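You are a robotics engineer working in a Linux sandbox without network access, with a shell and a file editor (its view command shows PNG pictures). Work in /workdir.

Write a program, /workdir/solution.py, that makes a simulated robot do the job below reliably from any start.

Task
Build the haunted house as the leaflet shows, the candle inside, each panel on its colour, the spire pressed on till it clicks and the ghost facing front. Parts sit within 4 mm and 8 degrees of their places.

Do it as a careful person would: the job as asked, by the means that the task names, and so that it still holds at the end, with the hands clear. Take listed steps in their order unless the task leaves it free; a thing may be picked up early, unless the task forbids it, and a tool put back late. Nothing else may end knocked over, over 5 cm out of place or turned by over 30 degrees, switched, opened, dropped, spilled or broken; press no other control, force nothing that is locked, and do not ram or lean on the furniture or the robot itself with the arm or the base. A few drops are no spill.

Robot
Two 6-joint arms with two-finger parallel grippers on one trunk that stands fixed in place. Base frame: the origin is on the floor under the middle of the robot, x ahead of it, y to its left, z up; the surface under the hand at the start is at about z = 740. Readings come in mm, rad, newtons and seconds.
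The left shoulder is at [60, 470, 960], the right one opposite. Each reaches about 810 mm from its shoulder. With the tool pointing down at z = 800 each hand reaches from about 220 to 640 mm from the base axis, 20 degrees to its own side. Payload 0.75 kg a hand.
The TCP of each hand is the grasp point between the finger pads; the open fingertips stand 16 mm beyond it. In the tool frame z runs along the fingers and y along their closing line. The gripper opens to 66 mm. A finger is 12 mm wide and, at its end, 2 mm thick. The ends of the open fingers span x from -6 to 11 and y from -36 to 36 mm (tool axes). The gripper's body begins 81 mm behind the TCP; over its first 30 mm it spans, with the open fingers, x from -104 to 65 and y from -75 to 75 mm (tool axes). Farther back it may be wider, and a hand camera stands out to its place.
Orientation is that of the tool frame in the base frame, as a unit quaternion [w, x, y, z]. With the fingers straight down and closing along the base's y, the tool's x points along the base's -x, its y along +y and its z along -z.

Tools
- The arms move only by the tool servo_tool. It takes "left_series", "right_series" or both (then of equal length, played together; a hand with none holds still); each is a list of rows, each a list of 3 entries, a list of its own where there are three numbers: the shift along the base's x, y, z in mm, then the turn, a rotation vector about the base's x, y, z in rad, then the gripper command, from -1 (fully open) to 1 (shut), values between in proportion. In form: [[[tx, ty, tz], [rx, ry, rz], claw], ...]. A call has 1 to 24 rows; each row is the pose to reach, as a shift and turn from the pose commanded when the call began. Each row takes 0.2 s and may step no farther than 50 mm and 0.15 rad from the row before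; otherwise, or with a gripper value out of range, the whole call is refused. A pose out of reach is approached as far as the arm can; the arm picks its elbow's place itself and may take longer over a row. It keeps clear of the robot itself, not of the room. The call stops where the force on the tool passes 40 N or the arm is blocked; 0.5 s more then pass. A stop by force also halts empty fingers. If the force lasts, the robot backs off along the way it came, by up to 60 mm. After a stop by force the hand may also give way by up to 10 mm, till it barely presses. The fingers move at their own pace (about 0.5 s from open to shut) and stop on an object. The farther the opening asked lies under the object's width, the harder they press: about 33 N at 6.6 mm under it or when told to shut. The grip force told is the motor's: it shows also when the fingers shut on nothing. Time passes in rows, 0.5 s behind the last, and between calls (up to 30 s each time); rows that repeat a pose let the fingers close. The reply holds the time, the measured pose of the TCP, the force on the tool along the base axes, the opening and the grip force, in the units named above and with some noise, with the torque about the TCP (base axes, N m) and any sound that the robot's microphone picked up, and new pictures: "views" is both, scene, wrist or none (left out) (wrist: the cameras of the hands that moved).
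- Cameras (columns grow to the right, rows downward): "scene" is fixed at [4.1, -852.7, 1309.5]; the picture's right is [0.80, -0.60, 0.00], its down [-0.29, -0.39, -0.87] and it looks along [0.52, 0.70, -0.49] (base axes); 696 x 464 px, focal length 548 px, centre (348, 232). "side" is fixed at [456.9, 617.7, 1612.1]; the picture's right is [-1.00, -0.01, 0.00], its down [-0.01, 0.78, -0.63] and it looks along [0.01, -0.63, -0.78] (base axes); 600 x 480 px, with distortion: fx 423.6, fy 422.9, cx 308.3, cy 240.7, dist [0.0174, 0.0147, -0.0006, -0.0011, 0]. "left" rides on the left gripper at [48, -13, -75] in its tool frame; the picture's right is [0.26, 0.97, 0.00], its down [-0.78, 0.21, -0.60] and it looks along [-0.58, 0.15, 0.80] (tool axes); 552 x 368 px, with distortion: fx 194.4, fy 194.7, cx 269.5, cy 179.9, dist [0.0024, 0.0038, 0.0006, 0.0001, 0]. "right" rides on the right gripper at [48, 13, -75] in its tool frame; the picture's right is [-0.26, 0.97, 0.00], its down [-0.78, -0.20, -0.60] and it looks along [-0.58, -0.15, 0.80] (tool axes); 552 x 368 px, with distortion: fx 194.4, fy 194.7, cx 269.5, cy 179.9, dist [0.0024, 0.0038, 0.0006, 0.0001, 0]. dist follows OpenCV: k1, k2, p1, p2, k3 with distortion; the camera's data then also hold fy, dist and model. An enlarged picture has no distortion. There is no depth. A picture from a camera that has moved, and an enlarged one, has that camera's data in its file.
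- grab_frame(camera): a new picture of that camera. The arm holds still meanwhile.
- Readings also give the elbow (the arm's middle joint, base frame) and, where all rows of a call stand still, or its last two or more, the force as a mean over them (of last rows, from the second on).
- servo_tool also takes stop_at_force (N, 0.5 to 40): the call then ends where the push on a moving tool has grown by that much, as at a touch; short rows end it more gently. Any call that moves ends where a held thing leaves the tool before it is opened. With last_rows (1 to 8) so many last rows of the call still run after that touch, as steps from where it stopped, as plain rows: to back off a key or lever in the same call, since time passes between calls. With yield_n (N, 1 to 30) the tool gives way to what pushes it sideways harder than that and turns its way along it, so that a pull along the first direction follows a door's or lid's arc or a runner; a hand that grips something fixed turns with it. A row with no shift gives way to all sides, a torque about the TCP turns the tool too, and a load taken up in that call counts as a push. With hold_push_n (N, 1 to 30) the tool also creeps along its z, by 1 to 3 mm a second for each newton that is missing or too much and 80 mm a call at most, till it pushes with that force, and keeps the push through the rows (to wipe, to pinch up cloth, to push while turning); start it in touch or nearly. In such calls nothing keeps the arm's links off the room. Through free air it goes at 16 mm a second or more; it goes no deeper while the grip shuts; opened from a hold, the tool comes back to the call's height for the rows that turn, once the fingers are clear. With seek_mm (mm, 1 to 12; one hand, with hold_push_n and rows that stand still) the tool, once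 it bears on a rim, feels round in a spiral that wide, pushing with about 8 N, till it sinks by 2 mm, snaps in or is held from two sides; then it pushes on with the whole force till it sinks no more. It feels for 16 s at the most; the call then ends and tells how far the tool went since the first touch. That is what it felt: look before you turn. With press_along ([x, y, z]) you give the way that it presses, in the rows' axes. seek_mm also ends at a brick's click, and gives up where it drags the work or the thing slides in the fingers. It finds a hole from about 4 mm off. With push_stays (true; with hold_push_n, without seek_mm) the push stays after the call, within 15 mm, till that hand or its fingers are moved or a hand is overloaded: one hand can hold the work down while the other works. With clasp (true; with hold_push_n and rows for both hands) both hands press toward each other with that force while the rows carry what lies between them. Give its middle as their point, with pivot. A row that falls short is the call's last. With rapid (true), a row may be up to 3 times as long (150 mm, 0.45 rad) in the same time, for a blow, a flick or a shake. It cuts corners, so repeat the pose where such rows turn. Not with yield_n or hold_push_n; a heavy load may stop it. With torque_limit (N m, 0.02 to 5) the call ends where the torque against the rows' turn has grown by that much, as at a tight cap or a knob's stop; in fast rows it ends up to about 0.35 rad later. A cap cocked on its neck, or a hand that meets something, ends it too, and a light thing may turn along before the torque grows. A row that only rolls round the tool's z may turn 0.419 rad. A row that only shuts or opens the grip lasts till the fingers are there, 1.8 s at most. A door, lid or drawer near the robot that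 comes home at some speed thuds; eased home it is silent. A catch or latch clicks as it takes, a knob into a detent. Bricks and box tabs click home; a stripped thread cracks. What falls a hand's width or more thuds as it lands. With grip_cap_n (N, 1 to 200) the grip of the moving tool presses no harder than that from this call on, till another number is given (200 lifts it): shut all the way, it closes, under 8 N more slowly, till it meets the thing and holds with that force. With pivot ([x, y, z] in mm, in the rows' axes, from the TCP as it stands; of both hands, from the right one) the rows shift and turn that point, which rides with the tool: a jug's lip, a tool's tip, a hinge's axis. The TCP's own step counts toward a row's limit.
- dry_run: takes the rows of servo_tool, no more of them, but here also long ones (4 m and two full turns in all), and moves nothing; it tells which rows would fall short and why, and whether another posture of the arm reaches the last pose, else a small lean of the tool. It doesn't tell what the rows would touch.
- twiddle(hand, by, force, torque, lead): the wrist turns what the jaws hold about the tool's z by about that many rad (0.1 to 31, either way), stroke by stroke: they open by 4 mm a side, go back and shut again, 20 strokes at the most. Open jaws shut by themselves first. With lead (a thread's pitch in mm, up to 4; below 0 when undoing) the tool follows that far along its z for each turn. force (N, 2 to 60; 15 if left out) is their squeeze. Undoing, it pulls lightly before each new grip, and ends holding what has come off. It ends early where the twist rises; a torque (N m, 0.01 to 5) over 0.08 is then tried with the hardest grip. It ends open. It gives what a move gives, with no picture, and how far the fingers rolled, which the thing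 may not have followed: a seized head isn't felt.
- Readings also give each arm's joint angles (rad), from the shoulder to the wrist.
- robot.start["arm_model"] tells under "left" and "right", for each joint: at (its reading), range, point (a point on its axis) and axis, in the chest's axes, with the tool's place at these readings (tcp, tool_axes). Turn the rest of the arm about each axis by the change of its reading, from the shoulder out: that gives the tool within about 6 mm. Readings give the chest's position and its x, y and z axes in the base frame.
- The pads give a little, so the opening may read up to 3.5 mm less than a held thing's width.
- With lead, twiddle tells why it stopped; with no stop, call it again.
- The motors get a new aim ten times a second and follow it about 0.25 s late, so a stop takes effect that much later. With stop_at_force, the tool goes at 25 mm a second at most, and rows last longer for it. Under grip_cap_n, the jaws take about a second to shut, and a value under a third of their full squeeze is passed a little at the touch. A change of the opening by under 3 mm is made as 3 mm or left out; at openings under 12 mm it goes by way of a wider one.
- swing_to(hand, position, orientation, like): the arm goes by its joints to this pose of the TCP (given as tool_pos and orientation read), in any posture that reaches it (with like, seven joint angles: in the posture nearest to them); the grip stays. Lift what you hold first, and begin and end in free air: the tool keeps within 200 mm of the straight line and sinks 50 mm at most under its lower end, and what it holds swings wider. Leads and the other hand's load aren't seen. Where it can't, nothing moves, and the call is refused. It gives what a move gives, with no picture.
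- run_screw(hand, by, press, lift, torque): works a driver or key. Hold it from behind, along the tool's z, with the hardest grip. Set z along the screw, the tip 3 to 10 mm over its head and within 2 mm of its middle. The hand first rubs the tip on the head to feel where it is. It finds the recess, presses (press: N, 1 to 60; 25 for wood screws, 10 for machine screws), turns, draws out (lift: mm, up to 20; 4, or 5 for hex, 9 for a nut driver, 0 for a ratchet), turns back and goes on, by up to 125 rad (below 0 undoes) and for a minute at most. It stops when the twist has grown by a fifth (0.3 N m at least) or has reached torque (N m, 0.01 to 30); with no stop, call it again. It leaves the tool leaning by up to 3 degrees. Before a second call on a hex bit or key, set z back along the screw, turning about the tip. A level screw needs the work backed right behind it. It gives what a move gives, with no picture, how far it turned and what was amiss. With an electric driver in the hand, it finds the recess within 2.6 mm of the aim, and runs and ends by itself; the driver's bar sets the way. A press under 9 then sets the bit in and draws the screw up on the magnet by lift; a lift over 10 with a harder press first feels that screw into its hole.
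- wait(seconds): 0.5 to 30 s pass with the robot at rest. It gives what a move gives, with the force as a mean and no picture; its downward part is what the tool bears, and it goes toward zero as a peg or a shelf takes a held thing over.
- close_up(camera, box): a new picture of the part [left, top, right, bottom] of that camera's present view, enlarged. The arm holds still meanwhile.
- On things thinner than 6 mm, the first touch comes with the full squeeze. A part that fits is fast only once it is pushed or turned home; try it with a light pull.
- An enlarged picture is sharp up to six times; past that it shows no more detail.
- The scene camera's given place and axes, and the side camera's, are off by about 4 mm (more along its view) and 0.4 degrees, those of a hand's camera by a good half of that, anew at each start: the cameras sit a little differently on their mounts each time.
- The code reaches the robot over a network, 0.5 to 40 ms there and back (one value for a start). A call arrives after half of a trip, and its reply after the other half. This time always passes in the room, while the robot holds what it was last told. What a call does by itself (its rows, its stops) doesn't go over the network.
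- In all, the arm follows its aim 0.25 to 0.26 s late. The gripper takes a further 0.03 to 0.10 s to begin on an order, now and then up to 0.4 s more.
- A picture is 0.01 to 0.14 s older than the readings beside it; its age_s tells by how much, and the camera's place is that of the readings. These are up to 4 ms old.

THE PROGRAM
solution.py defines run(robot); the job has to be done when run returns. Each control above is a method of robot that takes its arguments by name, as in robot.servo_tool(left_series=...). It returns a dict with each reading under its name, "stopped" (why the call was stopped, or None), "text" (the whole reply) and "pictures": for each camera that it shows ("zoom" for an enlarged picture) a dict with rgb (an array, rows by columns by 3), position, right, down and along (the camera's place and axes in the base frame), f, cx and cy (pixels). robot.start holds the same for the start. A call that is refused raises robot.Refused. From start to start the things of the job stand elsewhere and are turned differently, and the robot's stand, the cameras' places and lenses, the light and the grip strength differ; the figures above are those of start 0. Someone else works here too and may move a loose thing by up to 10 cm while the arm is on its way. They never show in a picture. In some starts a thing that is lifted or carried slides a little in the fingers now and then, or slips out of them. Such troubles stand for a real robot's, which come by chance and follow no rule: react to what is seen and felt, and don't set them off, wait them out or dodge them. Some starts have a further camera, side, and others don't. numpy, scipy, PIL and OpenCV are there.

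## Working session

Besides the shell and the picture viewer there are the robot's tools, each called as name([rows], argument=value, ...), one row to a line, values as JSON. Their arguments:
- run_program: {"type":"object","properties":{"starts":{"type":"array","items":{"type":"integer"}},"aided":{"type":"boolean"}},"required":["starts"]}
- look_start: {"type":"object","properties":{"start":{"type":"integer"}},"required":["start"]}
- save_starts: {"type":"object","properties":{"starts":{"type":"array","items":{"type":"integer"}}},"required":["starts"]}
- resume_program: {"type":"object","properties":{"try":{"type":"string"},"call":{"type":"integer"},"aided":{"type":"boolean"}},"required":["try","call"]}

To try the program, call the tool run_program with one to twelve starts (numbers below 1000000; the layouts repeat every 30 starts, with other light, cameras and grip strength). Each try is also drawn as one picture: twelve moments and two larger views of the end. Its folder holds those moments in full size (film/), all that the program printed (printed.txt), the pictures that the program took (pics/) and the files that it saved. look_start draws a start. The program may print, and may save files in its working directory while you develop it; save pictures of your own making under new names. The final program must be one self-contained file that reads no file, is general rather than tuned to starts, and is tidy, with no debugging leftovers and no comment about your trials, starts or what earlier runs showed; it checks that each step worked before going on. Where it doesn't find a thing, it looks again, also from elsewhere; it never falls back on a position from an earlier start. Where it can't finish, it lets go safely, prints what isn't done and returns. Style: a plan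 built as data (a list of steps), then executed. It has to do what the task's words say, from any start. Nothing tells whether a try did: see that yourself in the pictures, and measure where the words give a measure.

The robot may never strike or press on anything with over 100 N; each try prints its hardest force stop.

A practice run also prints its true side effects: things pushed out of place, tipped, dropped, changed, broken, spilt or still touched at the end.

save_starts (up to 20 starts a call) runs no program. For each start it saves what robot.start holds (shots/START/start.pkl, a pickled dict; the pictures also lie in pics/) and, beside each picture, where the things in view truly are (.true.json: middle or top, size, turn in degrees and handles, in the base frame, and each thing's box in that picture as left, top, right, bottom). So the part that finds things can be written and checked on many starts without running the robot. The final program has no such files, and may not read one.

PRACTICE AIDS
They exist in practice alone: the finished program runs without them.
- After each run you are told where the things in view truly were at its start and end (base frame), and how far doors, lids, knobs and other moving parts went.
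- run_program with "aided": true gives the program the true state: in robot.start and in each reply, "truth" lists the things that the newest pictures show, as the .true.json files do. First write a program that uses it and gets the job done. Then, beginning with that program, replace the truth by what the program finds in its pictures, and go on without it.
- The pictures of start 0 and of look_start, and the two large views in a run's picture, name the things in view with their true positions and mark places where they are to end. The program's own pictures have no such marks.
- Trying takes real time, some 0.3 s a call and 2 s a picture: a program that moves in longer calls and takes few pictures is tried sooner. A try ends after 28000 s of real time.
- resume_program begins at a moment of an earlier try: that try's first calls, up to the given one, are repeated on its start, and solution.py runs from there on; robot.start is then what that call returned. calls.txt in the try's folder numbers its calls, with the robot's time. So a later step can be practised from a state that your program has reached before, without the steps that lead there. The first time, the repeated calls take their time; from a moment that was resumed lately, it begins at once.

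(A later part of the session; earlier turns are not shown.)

View /tmp/m.png

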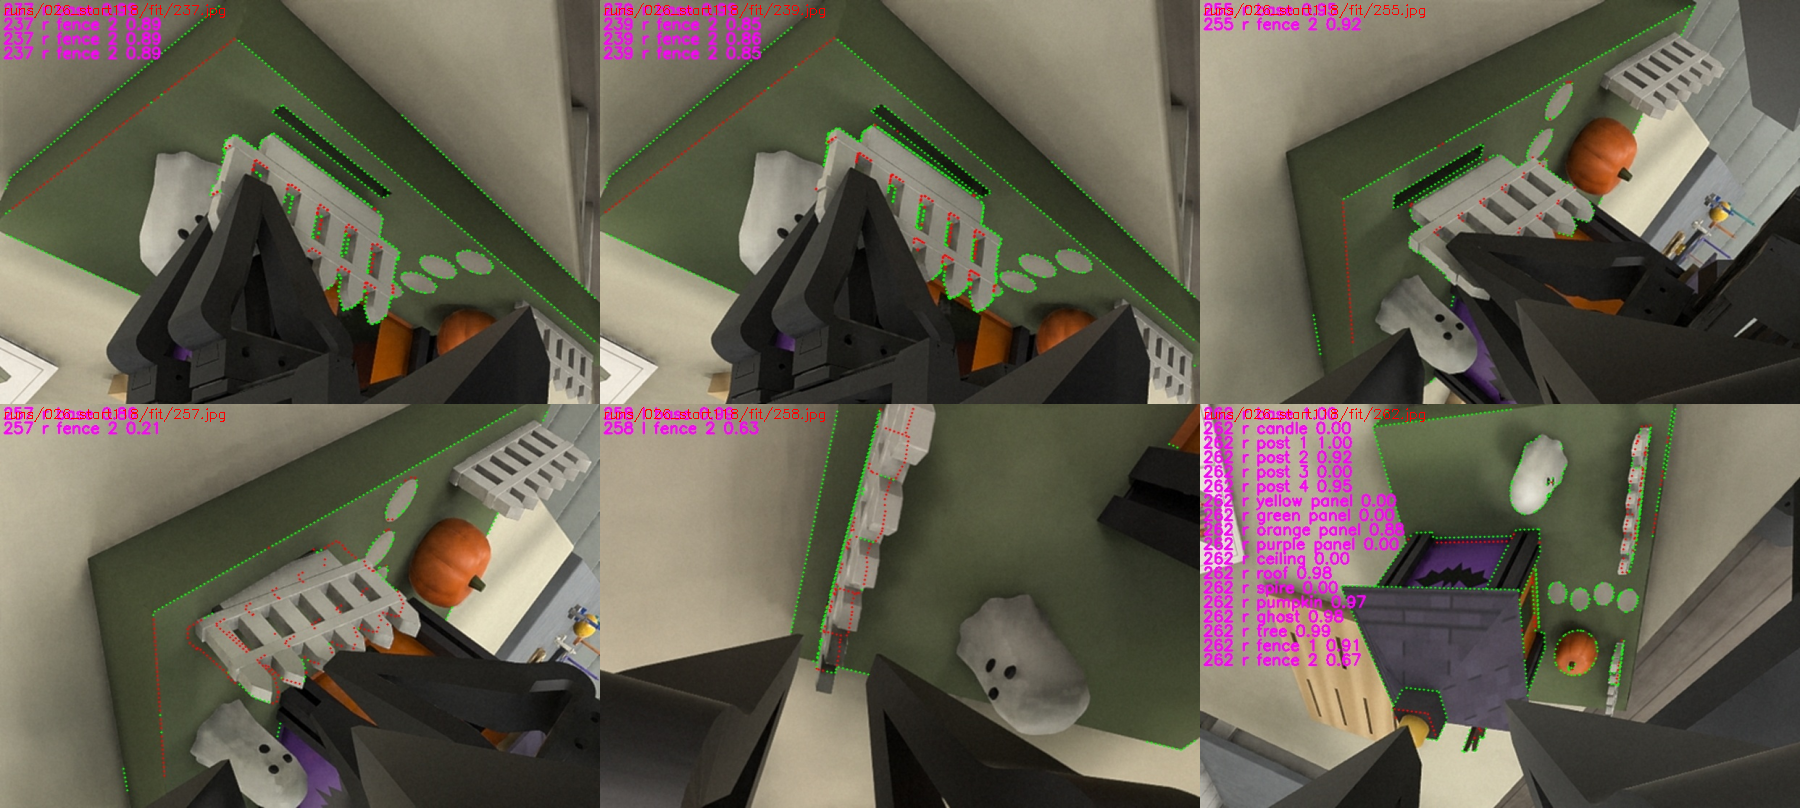

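```bash
cd /workdir && wc -l src/*.py && cat src/z_plan.py src/j_build.py
```

```text
   238 src/a_math.py
   202 src/b_models.py
   370 src/c_world.py
   257 src/d_see.py
   118 src/e_scene.py
   187 src/f_move.py
   345 src/g_find.py
   269 src/h_route.py
   277 src/i_handle.py
   218 src/j_build.py
    39 src/z_plan.py
  2520 total


PLAN = [
    Step('survey', 'base'),
    Step('install', 'candle', (0, 40, -14, 0)),
    Step('slide', 'base', handle='candle', leash=180),
    Step('install', 'post 1', (-50, -10, 0, 0)),
    Step('install', 'post 2', (50, -10, 0, 0)),
    Step('install', 'post 3', (-50, 90, 0, 0)),
    Step('install', 'post 4', (50, 90, 0, 0)),
    Step('slide', 'panel rack', handle='purple panel', leash=44),
    Step('install', 'yellow panel', (-50, 40, 0, 90)),
    Step('install', 'green panel', (0, 90, 0, 0)),
    Step('install', 'orange panel', (0, -10, 0, 0)),
    Step('install', 'purple panel', (50, 40, 0, 90)),
    Step('install', 'ceiling', (0, 40, 100, 0)),
    Step('install', 'roof', (0, 40, 106, 0)),
    Step('install', 'spire', (0, 40, 176, 0)),
    Step('install', 'pumpkin', (-50, -56, 0, 0)),
    Step('install', 'ghost', (106, -25.6, 0, 0)),
    Step('install', 'tree', (-108, 40, 0, 0)),
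    Step('install', 'fence 1', (-85, -95, 0, 0)),
    Step('install', 'fence 2', (85, -95, 0, 0)),
    Step('inspect', 'base'),
]


def run(robot):
    builder = Builder(robot, PLAN)
    for number, step in enumerate(PLAN):
        try:
            L('=====', step.action, step.part, builder)
            getattr(builder, step.action)(step)
        except (Stuck, Trouble, robot.Refused) as trouble:
            print(f'Stopped: {trouble}. Not done:', ', '.join(f'{left.action} {left.part}' for left in PLAN[number:]))
            break
    else:
        print('The haunted house is built.')
    builder.rest()


# ---------------------------------------------------------------- the job

SHIFT_ALLOWED, TURN_ALLOWED, TRIES = 3.2, 6.5 * DEG, 10


@dataclass
class Step:
    action: str
    part: str
    seat: tuple = None      # x, y, z and the turn in degrees, in the base's frame
    handle: str = None      # the part by which a board is slid
    leash: float = 0.0      # how far it may be slid


class Builder:
    """Carries out the steps of a plan."""

    def __init__(self, robot, plan):
        self.scene = scene = Scene(robot)
        self.mover, self.router = Mover(scene), Router(scene)
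        self.finder = Finder(scene, self.mover)
        self.handler = Handler(scene, self.mover, self.finder)
        self.base = scene.things['base']
        self.seats = {scene.things[step.part]: flat_pose(*step.seat[:3], step.seat[3] * DEG) for step in plan if step.seat}

    def persist(self, attempt, failure):
        """Repeats an attempt until it tells that all is well."""
        for _ in range(TRIES):
            try:
                if attempt():
                    return
            except Trouble as trouble:
                print(f'{trouble}; trying again')
                L('TROUBLE', trouble)
                if isinstance(trouble, Lost):
                    trouble.thing.missed = True
        raise Stuck(failure)

    def locate(self, *things):
        for thing in things:
            thing.missed &= thing.holder not in self.scene.arms
            if (thing.missed or not thing.found) and not (self.finder.find_again(thing) or self.finder.find_again(thing)):
                raise Stuck(f'the {thing.name} is nowhere to be seen')

    def seated(self, thing):
        """Whether a part has been seen to sit in its place."""
        if not thing.found or thing.missed or thing.holder in self.scene.arms or thing.model.snap and not thing.fast:
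            return False
        local, model = inverse(self.base.pose) @ thing.pose, thing.model
        turn = min(norm(gap(T, self.seats[thing])[3:]) for T in model.alike(local, 180))
        return norm(apply(local, model.middle) - apply(self.seats[thing], model.middle)) < SHIFT_ALLOWED and turn < TURN_ALLOWED

    def open_jobs(self):
        return [(thing, seat) for thing, seat in self.seats.items() if thing.found and not self.seated(thing)]

    # moving parts

    def plan_route(self, thing, ends, shunned, **wishes):
        holds, cost = self.router.route(thing, ends, shunned, **wishes)
        L('route', thing.name, round(cost, 1), [(hold.arm.side, hold.end[:3, 3].round()) for hold in holds])
        if not np.isfinite(cost):
            raise NoWay(f'there is no way to move the {thing.name}')
        return holds

    def pick_up(self, thing, hold, shunned):
        if thing.holder not in self.scene.arms:
            shunned.append(hold)
            self.handler.take(thing, hold)

    def set_down(self, arm, T):
        """Stands the held thing on the lawn or on the table."""
        host = self.base if T[2, 3] + arm.held.model.low[2] > BOARD_Z else None
        self.handler.put(arm, host, inverse(frame_of(host)) @ T, 0)

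    def carry(self, thing, shunned):
        """Takes a part to its seat, or to where it is set down on its way there."""
        before, model = self.base.pose, thing.model
        try:
            holds = self.plan_route(thing, [before @ self.seats[thing]], shunned)
        except NoWay:
            if model.stands:
                return self.stand_aside(thing, shunned, towards=(before @ self.seats[thing])[:3, 3])
            if thing.holder in self.scene.arms:
                return self.put_back(thing)
            raise
        if model.snap and thing.holder is self.base and norm(thing.local[:3, 3] - self.seats[thing][:3, 3]) < 2 * model.snap:
            return self.handler.press_again(thing, holds[0])
        self.pick_up(thing, holds[0], shunned)
        if thing.name == 'ghost' and not model.turns:
            return self.show_face(holds[0].arm, shunned)
        if len(holds) > 1 and model.stands:
            return self.set_down(holds[0].arm, holds[0].end)
        if len(holds) > 1:
            self.handler.pass_on(thing, *holds)
        self.handler.put(holds[-1].arm, self.base, inverse(before) @ holds[-1].end, model.entry)

    def stand_aside(self, thing, shunned, spots=None, towards=None):
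        """Stands a thing on one of these spots, or else on a free one where it has not been."""
        been = [thing.pose] + [hold.start for hold in shunned]
        spots = spots or [T for T in self.router.free_spots(thing) if all(norm((T - other)[:3, 3]) > 35 for other in been)]
        holds = self.plan_route(thing, spots, shunned, direct=True, towards=towards)
        self.pick_up(thing, holds[0], shunned)
        self.set_down(holds[0].arm, holds[0].end)

    def put_back(self, thing):
        """Takes the held thing back to where it came from, or to any free place for its like in that rack."""
        host, spot = thing.home
        places = [place for name, place in RACKED.get(host and host.name, {}).items()
                  if np.allclose(self.scene.things[name].model.high, thing.model.high)
                  and all(norm(part.local[:3, 3] - place) > 10 for part in self.scene.family(host)[1:])]
        before = frame_of(host)
        holds = self.plan_route(thing, [before @ T for T in [*map(pose, places)] or [spot]], [])
        if len(holds) > 1:
            self.handler.pass_on(thing, *holds)
        self.handler.put(holds[-1].arm, host, inverse(before) @ holds[-1].end, 0 if host is None else min(thing.model.entry, 14))

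    # the ghost's face

    def look_for_face(self, ghost):
        """Looks at the standing ghost from more sides."""
        arm, seen = self.finder.viewer(ghost.pose[:3, 3]), []
        while len(seen) < 3 and not ghost.model.turns and ghost.pose[2, 2] > 0.9:
            if self.mover.watch(arm, landmarks(ghost), 190, slope=28, bias=away_from(seen)):
                self.handler.look_at(arm, ghost, NUDGED)
            seen.append(self.finder.sight(arm, ghost))

    def show_face(self, arm, shunned):
        """Shows the held ghost to the other hand, and stands it elsewhere if its face stays hidden."""
        ghost, other = arm.held, self.scene.other(arm)
        for swing in (0, 35, -35):
            if not ghost.model.turns:
                tool = pose((400, arm.flank * 90, 980), tool_axes((swing - 65 * arm.flank) * DEG, 60 * DEG))
                self.mover.make_way(arm, [arm.posture(tool)])
                self.mover.travel(arm, arm.posture(tool))
                front = unit(tool_axes(-65 * arm.flank * DEG, 100 * DEG)[:, 2])
                if self.mover.watch(other, landmarks(ghost), 190, slope=20, bias=lambda sights: 5 * (1 + sights @ front)):
                    self.handler.look_at(other, ghost, SLID)
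        if not ghost.model.turns:
            self.stand_aside(ghost, shunned, towards=self.base.pose[:3, 3])

    # the steps

    def survey(self, step):
        self.finder.survey()

    def install(self, step):
        thing, shunned = self.scene.things[step.part], []

        def attempt():
            self.locate(self.base, thing)
            if thing.name == 'ghost' and thing.holder not in self.scene.arms:
                self.look_for_face(thing)
            if not self.seated(thing):
                self.carry(thing, shunned)
            return self.seated(thing)

        self.persist(attempt, f'the {thing.name} is not in its place')

    def slide(self, step):
        """Slides a board to where the hands reach better, if that is worth it; the pumpkin makes room."""
        host, handle, pumpkin = (self.scene.things[name] for name in (step.part, step.handle, 'pumpkin'))
        home, moves, shunned = host.pose, [], []

        def attempt():
            self.locate(host, handle, pumpkin)
            if len(moves) > 2:
                return True
            move, gain = self.router.best_tow(self.open_jobs(), host, handle, home, step.leash, [pumpkin])
            L('tow', gap(host.pose, move @ host.pose) * [1, 1, 1, 57, 57, 57], gain)
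            if gain <= 0:
                return True
            swept = Space([(between(host.pose, move @ host.pose, share), host.model) for share in (0.35, 0.7, 1)], 0)
            if pumpkin.holder is not host and swept.clearance([(pumpkin.pose, pumpkin.model)], 8) < 8:
                self.stand_aside(pumpkin, shunned, self.router.spots_to_wait(pumpkin, self.seats, move, swept))
            moves.append(move)
            self.handler.tow(host, handle, *self.router.tow_hold(host, handle, move))
            host.missed = True
            return False

        self.persist(attempt, f'the {host.name} cannot be slid')

    def inspect(self, step):
        """Looks the house over from both sides, and puts back what is not in its place."""
        points, shares = np.concatenate([landmarks(part) for part in self.seats]), {}
        for arm in self.scene.arms:
            self.mover.park(self.scene.other(arm))
            for slope in (25, 50):
                if self.finder.look_from_elsewhere(arm, points, 330, slope=slope, through=self.scene.present()):
                    picture = self.scene.picture(arm, around(points, 20))
                    self.finder.track(picture, self.base, NUDGED)
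                    for part in self.seats:
                        fit = self.scene.fit(picture, part)
                        if fit.edges and len(fit.edges) > 40:
                            shares[part] = max(shares.get(part, 0), fit.share)
        L('INSPECT', {part.name: round(float(share), 2) for part, share in shares.items()})
        for part in self.seats:
            part.missed = shares.get(part, 1) < 0.5
            self.install(Step('install', part.name))

    def put_away(self, arm):
        """Stands the held thing somewhere or puts it back, or else lays it on the table."""
        for _ in range(2):
            with contextlib.suppress(Trouble):
                if arm.held:
                    self.stand_aside(arm.held, []) if arm.held.model.stands else self.put_back(arm.held)
        if arm.held:
            self.handler.lay_down(arm)

    def rest(self):
        """Puts down what the hands hold, and takes them clear."""
        for arm, action in itertools.product(self.scene.arms, (self.put_away, self.mover.park)):
            try:
                if arm.held or action != self.put_away:
                    action(arm)
            except (Trouble, self.scene.robot.Refused) as trouble:
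                print(trouble)
```

```bash
cd /workdir && cat src/i_handle.py
```

```text
# ---------------------------------------------------------------- handling

GRIPPED = np.array([1.0, 0.7, 1.0, 1.5 * DEG, 2 * DEG, 1.5 * DEG])
SLID = np.array([1.0, 0.15, 1.0, 0.4 * DEG, 2 * DEG, 0.4 * DEG])
SET_DOWN, WOBBLED = spread(1.5, 1.5, 1.5, 2), spread(0.8, 0.05, 0.3, 0.4)


def backed(T, distance):
    return T @ pose((0, 0, -distance))


def frame_of(holder):
    return np.eye(4) if holder is None else holder.pose


class Handler:
    """Picks things up, passes them on and puts them down, and watches how that goes."""

    def __init__(self, scene, mover, finder):
        self.scene, self.mover, self.finder = scene, mover, finder
        self.vantages = {thing: [] for thing in scene.things.values()}

    # looking

    def look_at(self, arm, thing, doubt):
        """Measures a thing and what it rides on; True if it is there."""
        picture = self.scene.picture(arm, around(landmarks(thing), 40))
        if support(thing) is not thing:
            self.finder.track(picture, support(thing), NUDGED, (1, 4))
        return self.finder.track(picture, thing, doubt)

    def expect(self, arm, thing, doubt):
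        if not self.look_at(arm, thing, doubt):
            raise Lost(thing)

    def look_in_hand(self, arm, doubt=SLID):
        """Measures the held thing; where that hand's camera fails, the other one looks from the side."""
        thing, other, across = arm.held, self.scene.other(arm), arm.pose[:3, 1]
        if not self.finder.track(self.scene.picture(arm), thing, doubt):
            if self.mover.watch(other, landmarks(thing), 220, slope=25, bias=lambda sights: -3 * (sights @ across) ** 2):
                self.finder.track(self.scene.picture(other, around(landmarks(thing), 45)), thing, doubt)
        self.check_grip(arm)

    def check_grip(self, arm):
        """Calls for a new route if the held thing has slid far in the fingers."""
        slide = to_twist(pose(-PAD) @ arm.held.local @ inverse(arm.grip) @ pose(PAD))
        if norm(slide[:3]) > 6 or abs(slide[4]) > 6 * DEG:
            arm.grip = arm.held.local
            raise Trouble(f'the {arm.held.name} has slid in the fingers')

    def post_observer(self, arm, points, stages):
        """Brings the other hand to where it sees these points from the side, clear of the arm's coming poses."""
        other = self.scene.other(arm)
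        coming = [limb for T in stages for limb in self.mover.laden(arm, arm.posture(T))]
        sight = unit((points.mean(0) - (stages[0] @ arm.eye)[:3, 3]) * [1, 1, 0])
        if not self.mover.watch(other, points, 230, slope=35, bias=lambda sights: 1.5 * (sights @ sight) ** 2,
                                obstacles=coming, unlike=self.vantages[arm.held]):
            self.mover.park(other)
        self.vantages[arm.held].append(other.q)

    # taking

    def reach(self, arm, thing, grasp):
        """Brings the open hand round a thing, looking at it on the way there."""
        def goal(distance):
            return backed(thing.pose @ grasp.pose, distance)

        in_air = thing.holder in self.scene.arms
        doubt = SLID if in_air else NUDGED if thing.holder is None else WOBBLED
        arm.fingers(grasp.width + GAPE)
        space = self.mover.space_for(arm)
        for distance in (110, 75, STANDOFF):
            q = arm.posture(goal(distance))
            if np.isfinite(arm.chain.strain(q)) and space.clearance(arm.body(q), 20) >= 20:
                break
        self.mover.travel(arm, q, alone=in_air)
        if distance > STANDOFF:
            self.expect(arm, thing, doubt)
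            arm.glide(goal(STANDOFF), 14)
        self.expect(arm, thing, doubt)
        miss = np.zeros(3)
        for tolerance in (2.5, 3.5, 4.5) if thing.model.turns > 1 else (2.2, 2.8, 3.5):
            arm.glide(goal(22), 7)
            self.expect(arm, thing, doubt / 4)
            for distance in (10, 0):
                arm.glide(pose(np.clip(miss / 3, -2, 2)) @ goal(distance), 5)
            L('reach miss', (inverse(arm.pose) @ goal(0))[:3, 3], gap(arm.pose, goal(0))[3:] / DEG)
            miss = apply(goal(0), PAD) - apply(arm.pose, PAD)
            if norm(miss) < tolerance:
                return
            arm.glide(goal(STANDOFF), 10)
        raise Trouble(f'the fingers do not get round the {thing.name}')

    def grip(self, arm, thing, grasp):
        """Shuts the fingers, which centre the thing and square it to their pads."""
        off = to_twist(pose(-PAD) @ inverse(arm.pose) @ thing.pose @ grasp.pose @ pose(PAD)) * [1, 0, 1, 0, 1, 0]
        arm.fingers(0, 5)
        L('grip', arm.opening, off * [1, 1, 1, 57, 57, 57])
        if not max(grasp.width - 5.5, 1.5) < arm.opening < grasp.width + 1.5:
            raise Lost(thing)
        thing.put(arm, pose(PAD) @ from_twist(off) @ pose(-PAD) @ inverse(grasp.pose), GRIPPED)
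        arm.held, arm.held_width, arm.grip = thing, arm.opening, thing.local

    def seize(self, thing, hold):
        """Gets a grip on a thing, or else draws the open hand back."""
        arm = hold.arm
        thing.count_as(hold.start)
        if thing.holder not in self.scene.arms:
            self.mover.make_way(arm, [arm.posture(backed(thing.pose @ hold.grasp.pose, d)) for d in (0, STANDOFF, 110)])
        try:
            self.reach(arm, thing, hold.grasp)
            self.grip(arm, thing, hold.grasp)
        except Trouble:
            if norm(arm.pose[:3, 3] - (thing.pose @ hold.grasp.pose)[:3, 3]) < STANDOFF - 10:
                self.withdraw(arm, hold.grasp.width + GAPE)
            raise

    def take(self, thing, hold):
        """Lifts a thing, or leaves it where it is if it sticks."""
        arm, thing.home = hold.arm, (thing.holder, thing.local)
        self.seize(thing, hold)
        start = arm.pose
        arm.glide(raised(start, LIFT), 5, free=False)
        L('lifted', gap(start, arm.pose)[:3], arm.force)
        if arm.pose[2, 3] < start[2, 3] + LIFT - 8:
            arm.glide(start, 5, free=False)
            thing.put(*thing.home, SET_DOWN)
            self.let_go(arm)
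            raise Lost(thing)
        self.look_in_hand(arm)

    def withdraw(self, arm, opening):
        arm.fingers(opening, 4)
        for distance in (STANDOFF, STANDOFF / 2):
            path = arm.line(backed(arm.pose, distance), 8)
            if path:
                arm.follow(path)
                break

    def let_go(self, arm):
        """Takes the load off the arm, opens the fingers and draws them back."""
        arm.held = None
        arm.follow([arm.q], free=False)
        self.withdraw(arm, arm.held_width + 2 + GAPE)

    def pass_on(self, thing, first, second):
        giver, taker = first.arm, second.arm
        meeting = giver.posture(first.end @ inverse(thing.local))
        self.mover.make_way(giver, [meeting])
        self.mover.travel(giver, meeting)
        self.look_in_hand(giver)
        self.seize(thing, Hold(taker, second.grasp, thing.pose @ inverse(first.end) @ second.start, second.end))
        self.let_go(giver)
        self.look_in_hand(taker, SLID / 4)

    # putting

    def look_at_seat(self, arm, marks, points):
        """Measures the held thing, and the things that mark its seat, with both cameras."""
        thing, seen = arm.held, set()
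        for viewer in (self.scene.other(arm), arm):
            picture = self.scene.picture(viewer, None if viewer is arm else around(points, 45))
            for target in marks + [thing]:
                doubt = SLID if target is thing else NUDGED if target is marks[0] else NUDGED / 3
                if self.finder.track(picture, target, doubt * (target not in seen), (1, 4, 10) if target is thing else (1, 4)):
                    seen.add(target)
        if marks and not seen.intersection(marks):
            raise Lost(marks[0])
        if thing not in seen:
            raise Trouble(f'the {thing.name} does not show in the hand')
        self.check_grip(arm)

    def lower(self, arm, host, spot, entry):
        """Puts the held thing down on a spot, given in the host's frame; it enters there by some depth."""
        thing = arm.held
        foot = np.array([0, 0, thing.model.low[2]])

        def seat():
            return frame_of(host) @ spot

        def goal(height):
            return raised(seat(), height) @ inverse(thing.local)

        marks = [part for part in self.scene.family(host) if part is host
                 or Space([(part.pose, part.model)], 0).clearance([(seat(), thing.model)], 2) < 2] if host else []
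        points = np.r_[landmarks(thing, raised(seat(), entry + 5)),
                       apply(seat(), foot + entry * UP) + 14 * np.r_[np.eye(3)[:2], -np.eye(3)[:2]]]
        self.post_observer(arm, points, [goal(entry + 5), goal(entry + HOVER + 20), goal(0), backed(goal(0), STANDOFF)])
        self.mover.travel(arm, arm.posture(goal(entry + HOVER)))
        self.look_at_seat(arm, marks, points)
        miss = np.zeros(3)
        for tolerance in np.linspace(1.1, 1.9, 5) + 2 * (entry == 0):
            aim = pose(np.clip(miss / 5, -1, 1) * [1, 1, 0])
            for height in (16, 10, 6, 3):
                arm.glide(aim @ goal(entry + height), 3.5)
                if height == 10:
                    self.look_at_seat(arm, marks, points)
                miss = apply(seat(), foot) - apply(thing.pose, foot)
                L('miss', height, miss + entry * UP, gap(thing.pose, seat())[3:] / DEG)
            if norm(miss[:2]) < tolerance and self.descend(arm, goal, entry):
                return
            arm.glide(goal(entry + HOVER), 6, free=False)
        raise Trouble(f'the {thing.name} does not go in')

    def descend(self, arm, goal, entry):
        """Goes down in stages while the thing follows; True if it got all the way."""
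        for height in [*np.arange(entry - 10, 6, -16), 0]:
            arm.glide(goal(height), 3.5, free=False)
            for push in (3, 6, 10):
                L('   at', height, 'left', gap(goal(height), arm.pose)[:3], arm.force)
                if arm.pose[2, 3] - goal(height)[2, 3] < (3.5 if height else 0.2 * push + arm.held.model.snap):
                    break
                arm.glide(goal(height - 1), 3.5, free=False, push=-push * UP)
            if arm.pose[2, 3] - goal(height)[2, 3] > (5 if height else 4 + arm.held.model.snap):
                return False
        return True

    def press(self, arm):
        """Presses the held thing down until it clicks."""
        for push in range(12, 31, 3):
            if not arm.clicked:
                arm.follow([arm.q], free=False, push=-push * UP, rest=3)
                L('press', push, arm.pose[:3, 3], arm.force, arm.clicked)
        return arm.clicked

    def press_again(self, thing, hold):
        host, spot, hold.arm.clicked = thing.holder, thing.local, False
        self.seize(thing, hold)
        thing.fast = self.press(hold.arm)
        self.leave(hold.arm, host, spot)

    def put(self, arm, host, spot, entry):
        thing, arm.clicked = arm.held, False
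        self.lower(arm, host, spot, entry)
        thing.fast = bool(entry and thing.model.snap) and self.press(arm)
        self.leave(arm, host, spot)

    def leave(self, arm, host, spot):
        """Lets go of the held thing, and sees whether it stays on its spot."""
        thing = arm.held
        thing.put(host, spot, SET_DOWN)
        self.let_go(arm)
        if not any([self.look_at(viewer, thing, STILL) for viewer in (self.scene.other(arm), arm)]):
            raise Lost(thing)

    def lay_down(self, arm):
        """Lets go of the held thing just above a free part of the table."""
        thing, space = arm.held, self.mover.space_for(arm)
        others = Space([(other.pose, other.model) for other in self.scene.present([thing])], 0)
        for x, y, tilt in itertools.product(range(int(self.scene.front) + 130, 600, 40), range(150, 560, 40), (0, 0.6)):
            tool = pose((x, arm.flank * y, 0), tool_axes(0, tilt))
            tool = raised(tool, TABLE_Z + 3 - apply(tool @ thing.local, thing.model.corners)[:, 2].min())
            q = arm.posture(tool)
            if (np.isfinite(arm.chain.strain(q)) and others.clearance([(tool @ thing.local, thing.model)], 40) >= 40
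                    and space.clearance(arm.body(q), 5) >= 5 and self.mover.go(arm, q)):
                thing.hand_to(None, SET_DOWN)
                thing.missed = True
                return self.let_go(arm)
        raise Trouble(f'there is no room to put the {thing.name} down')

    def tow(self, host, handle, hold, move):
        """Slides a host by a part that sits in it."""
        arm, seat = hold.arm, handle.local
        self.mover.park(self.scene.other(arm))
        self.seize(handle, hold)
        start, shift = handle.pose, (move @ handle.pose - handle.pose)[:3, 3]
        try:
            arm.glide(towing(handle, move) @ arm.pose, 6, free=False, push=6 * unit(shift) - 2 * UP, rest=3)
        finally:
            done = (handle.pose - start)[:3, 3] * [1, 1, 0]
            turn = yaw_of(move) * norm(done) / norm(shift)
            host.put(None, flat_pose(*(start[:3, 3] + done), turn) @ pose(-start[:3, 3]) @ host.pose, spread(4, 0.3, 0.2, 4))
            handle.put(host, seat, SET_DOWN / 2)
            L('towed', shift, done, turn / DEG, arm.force)
            self.let_go(arm)
```

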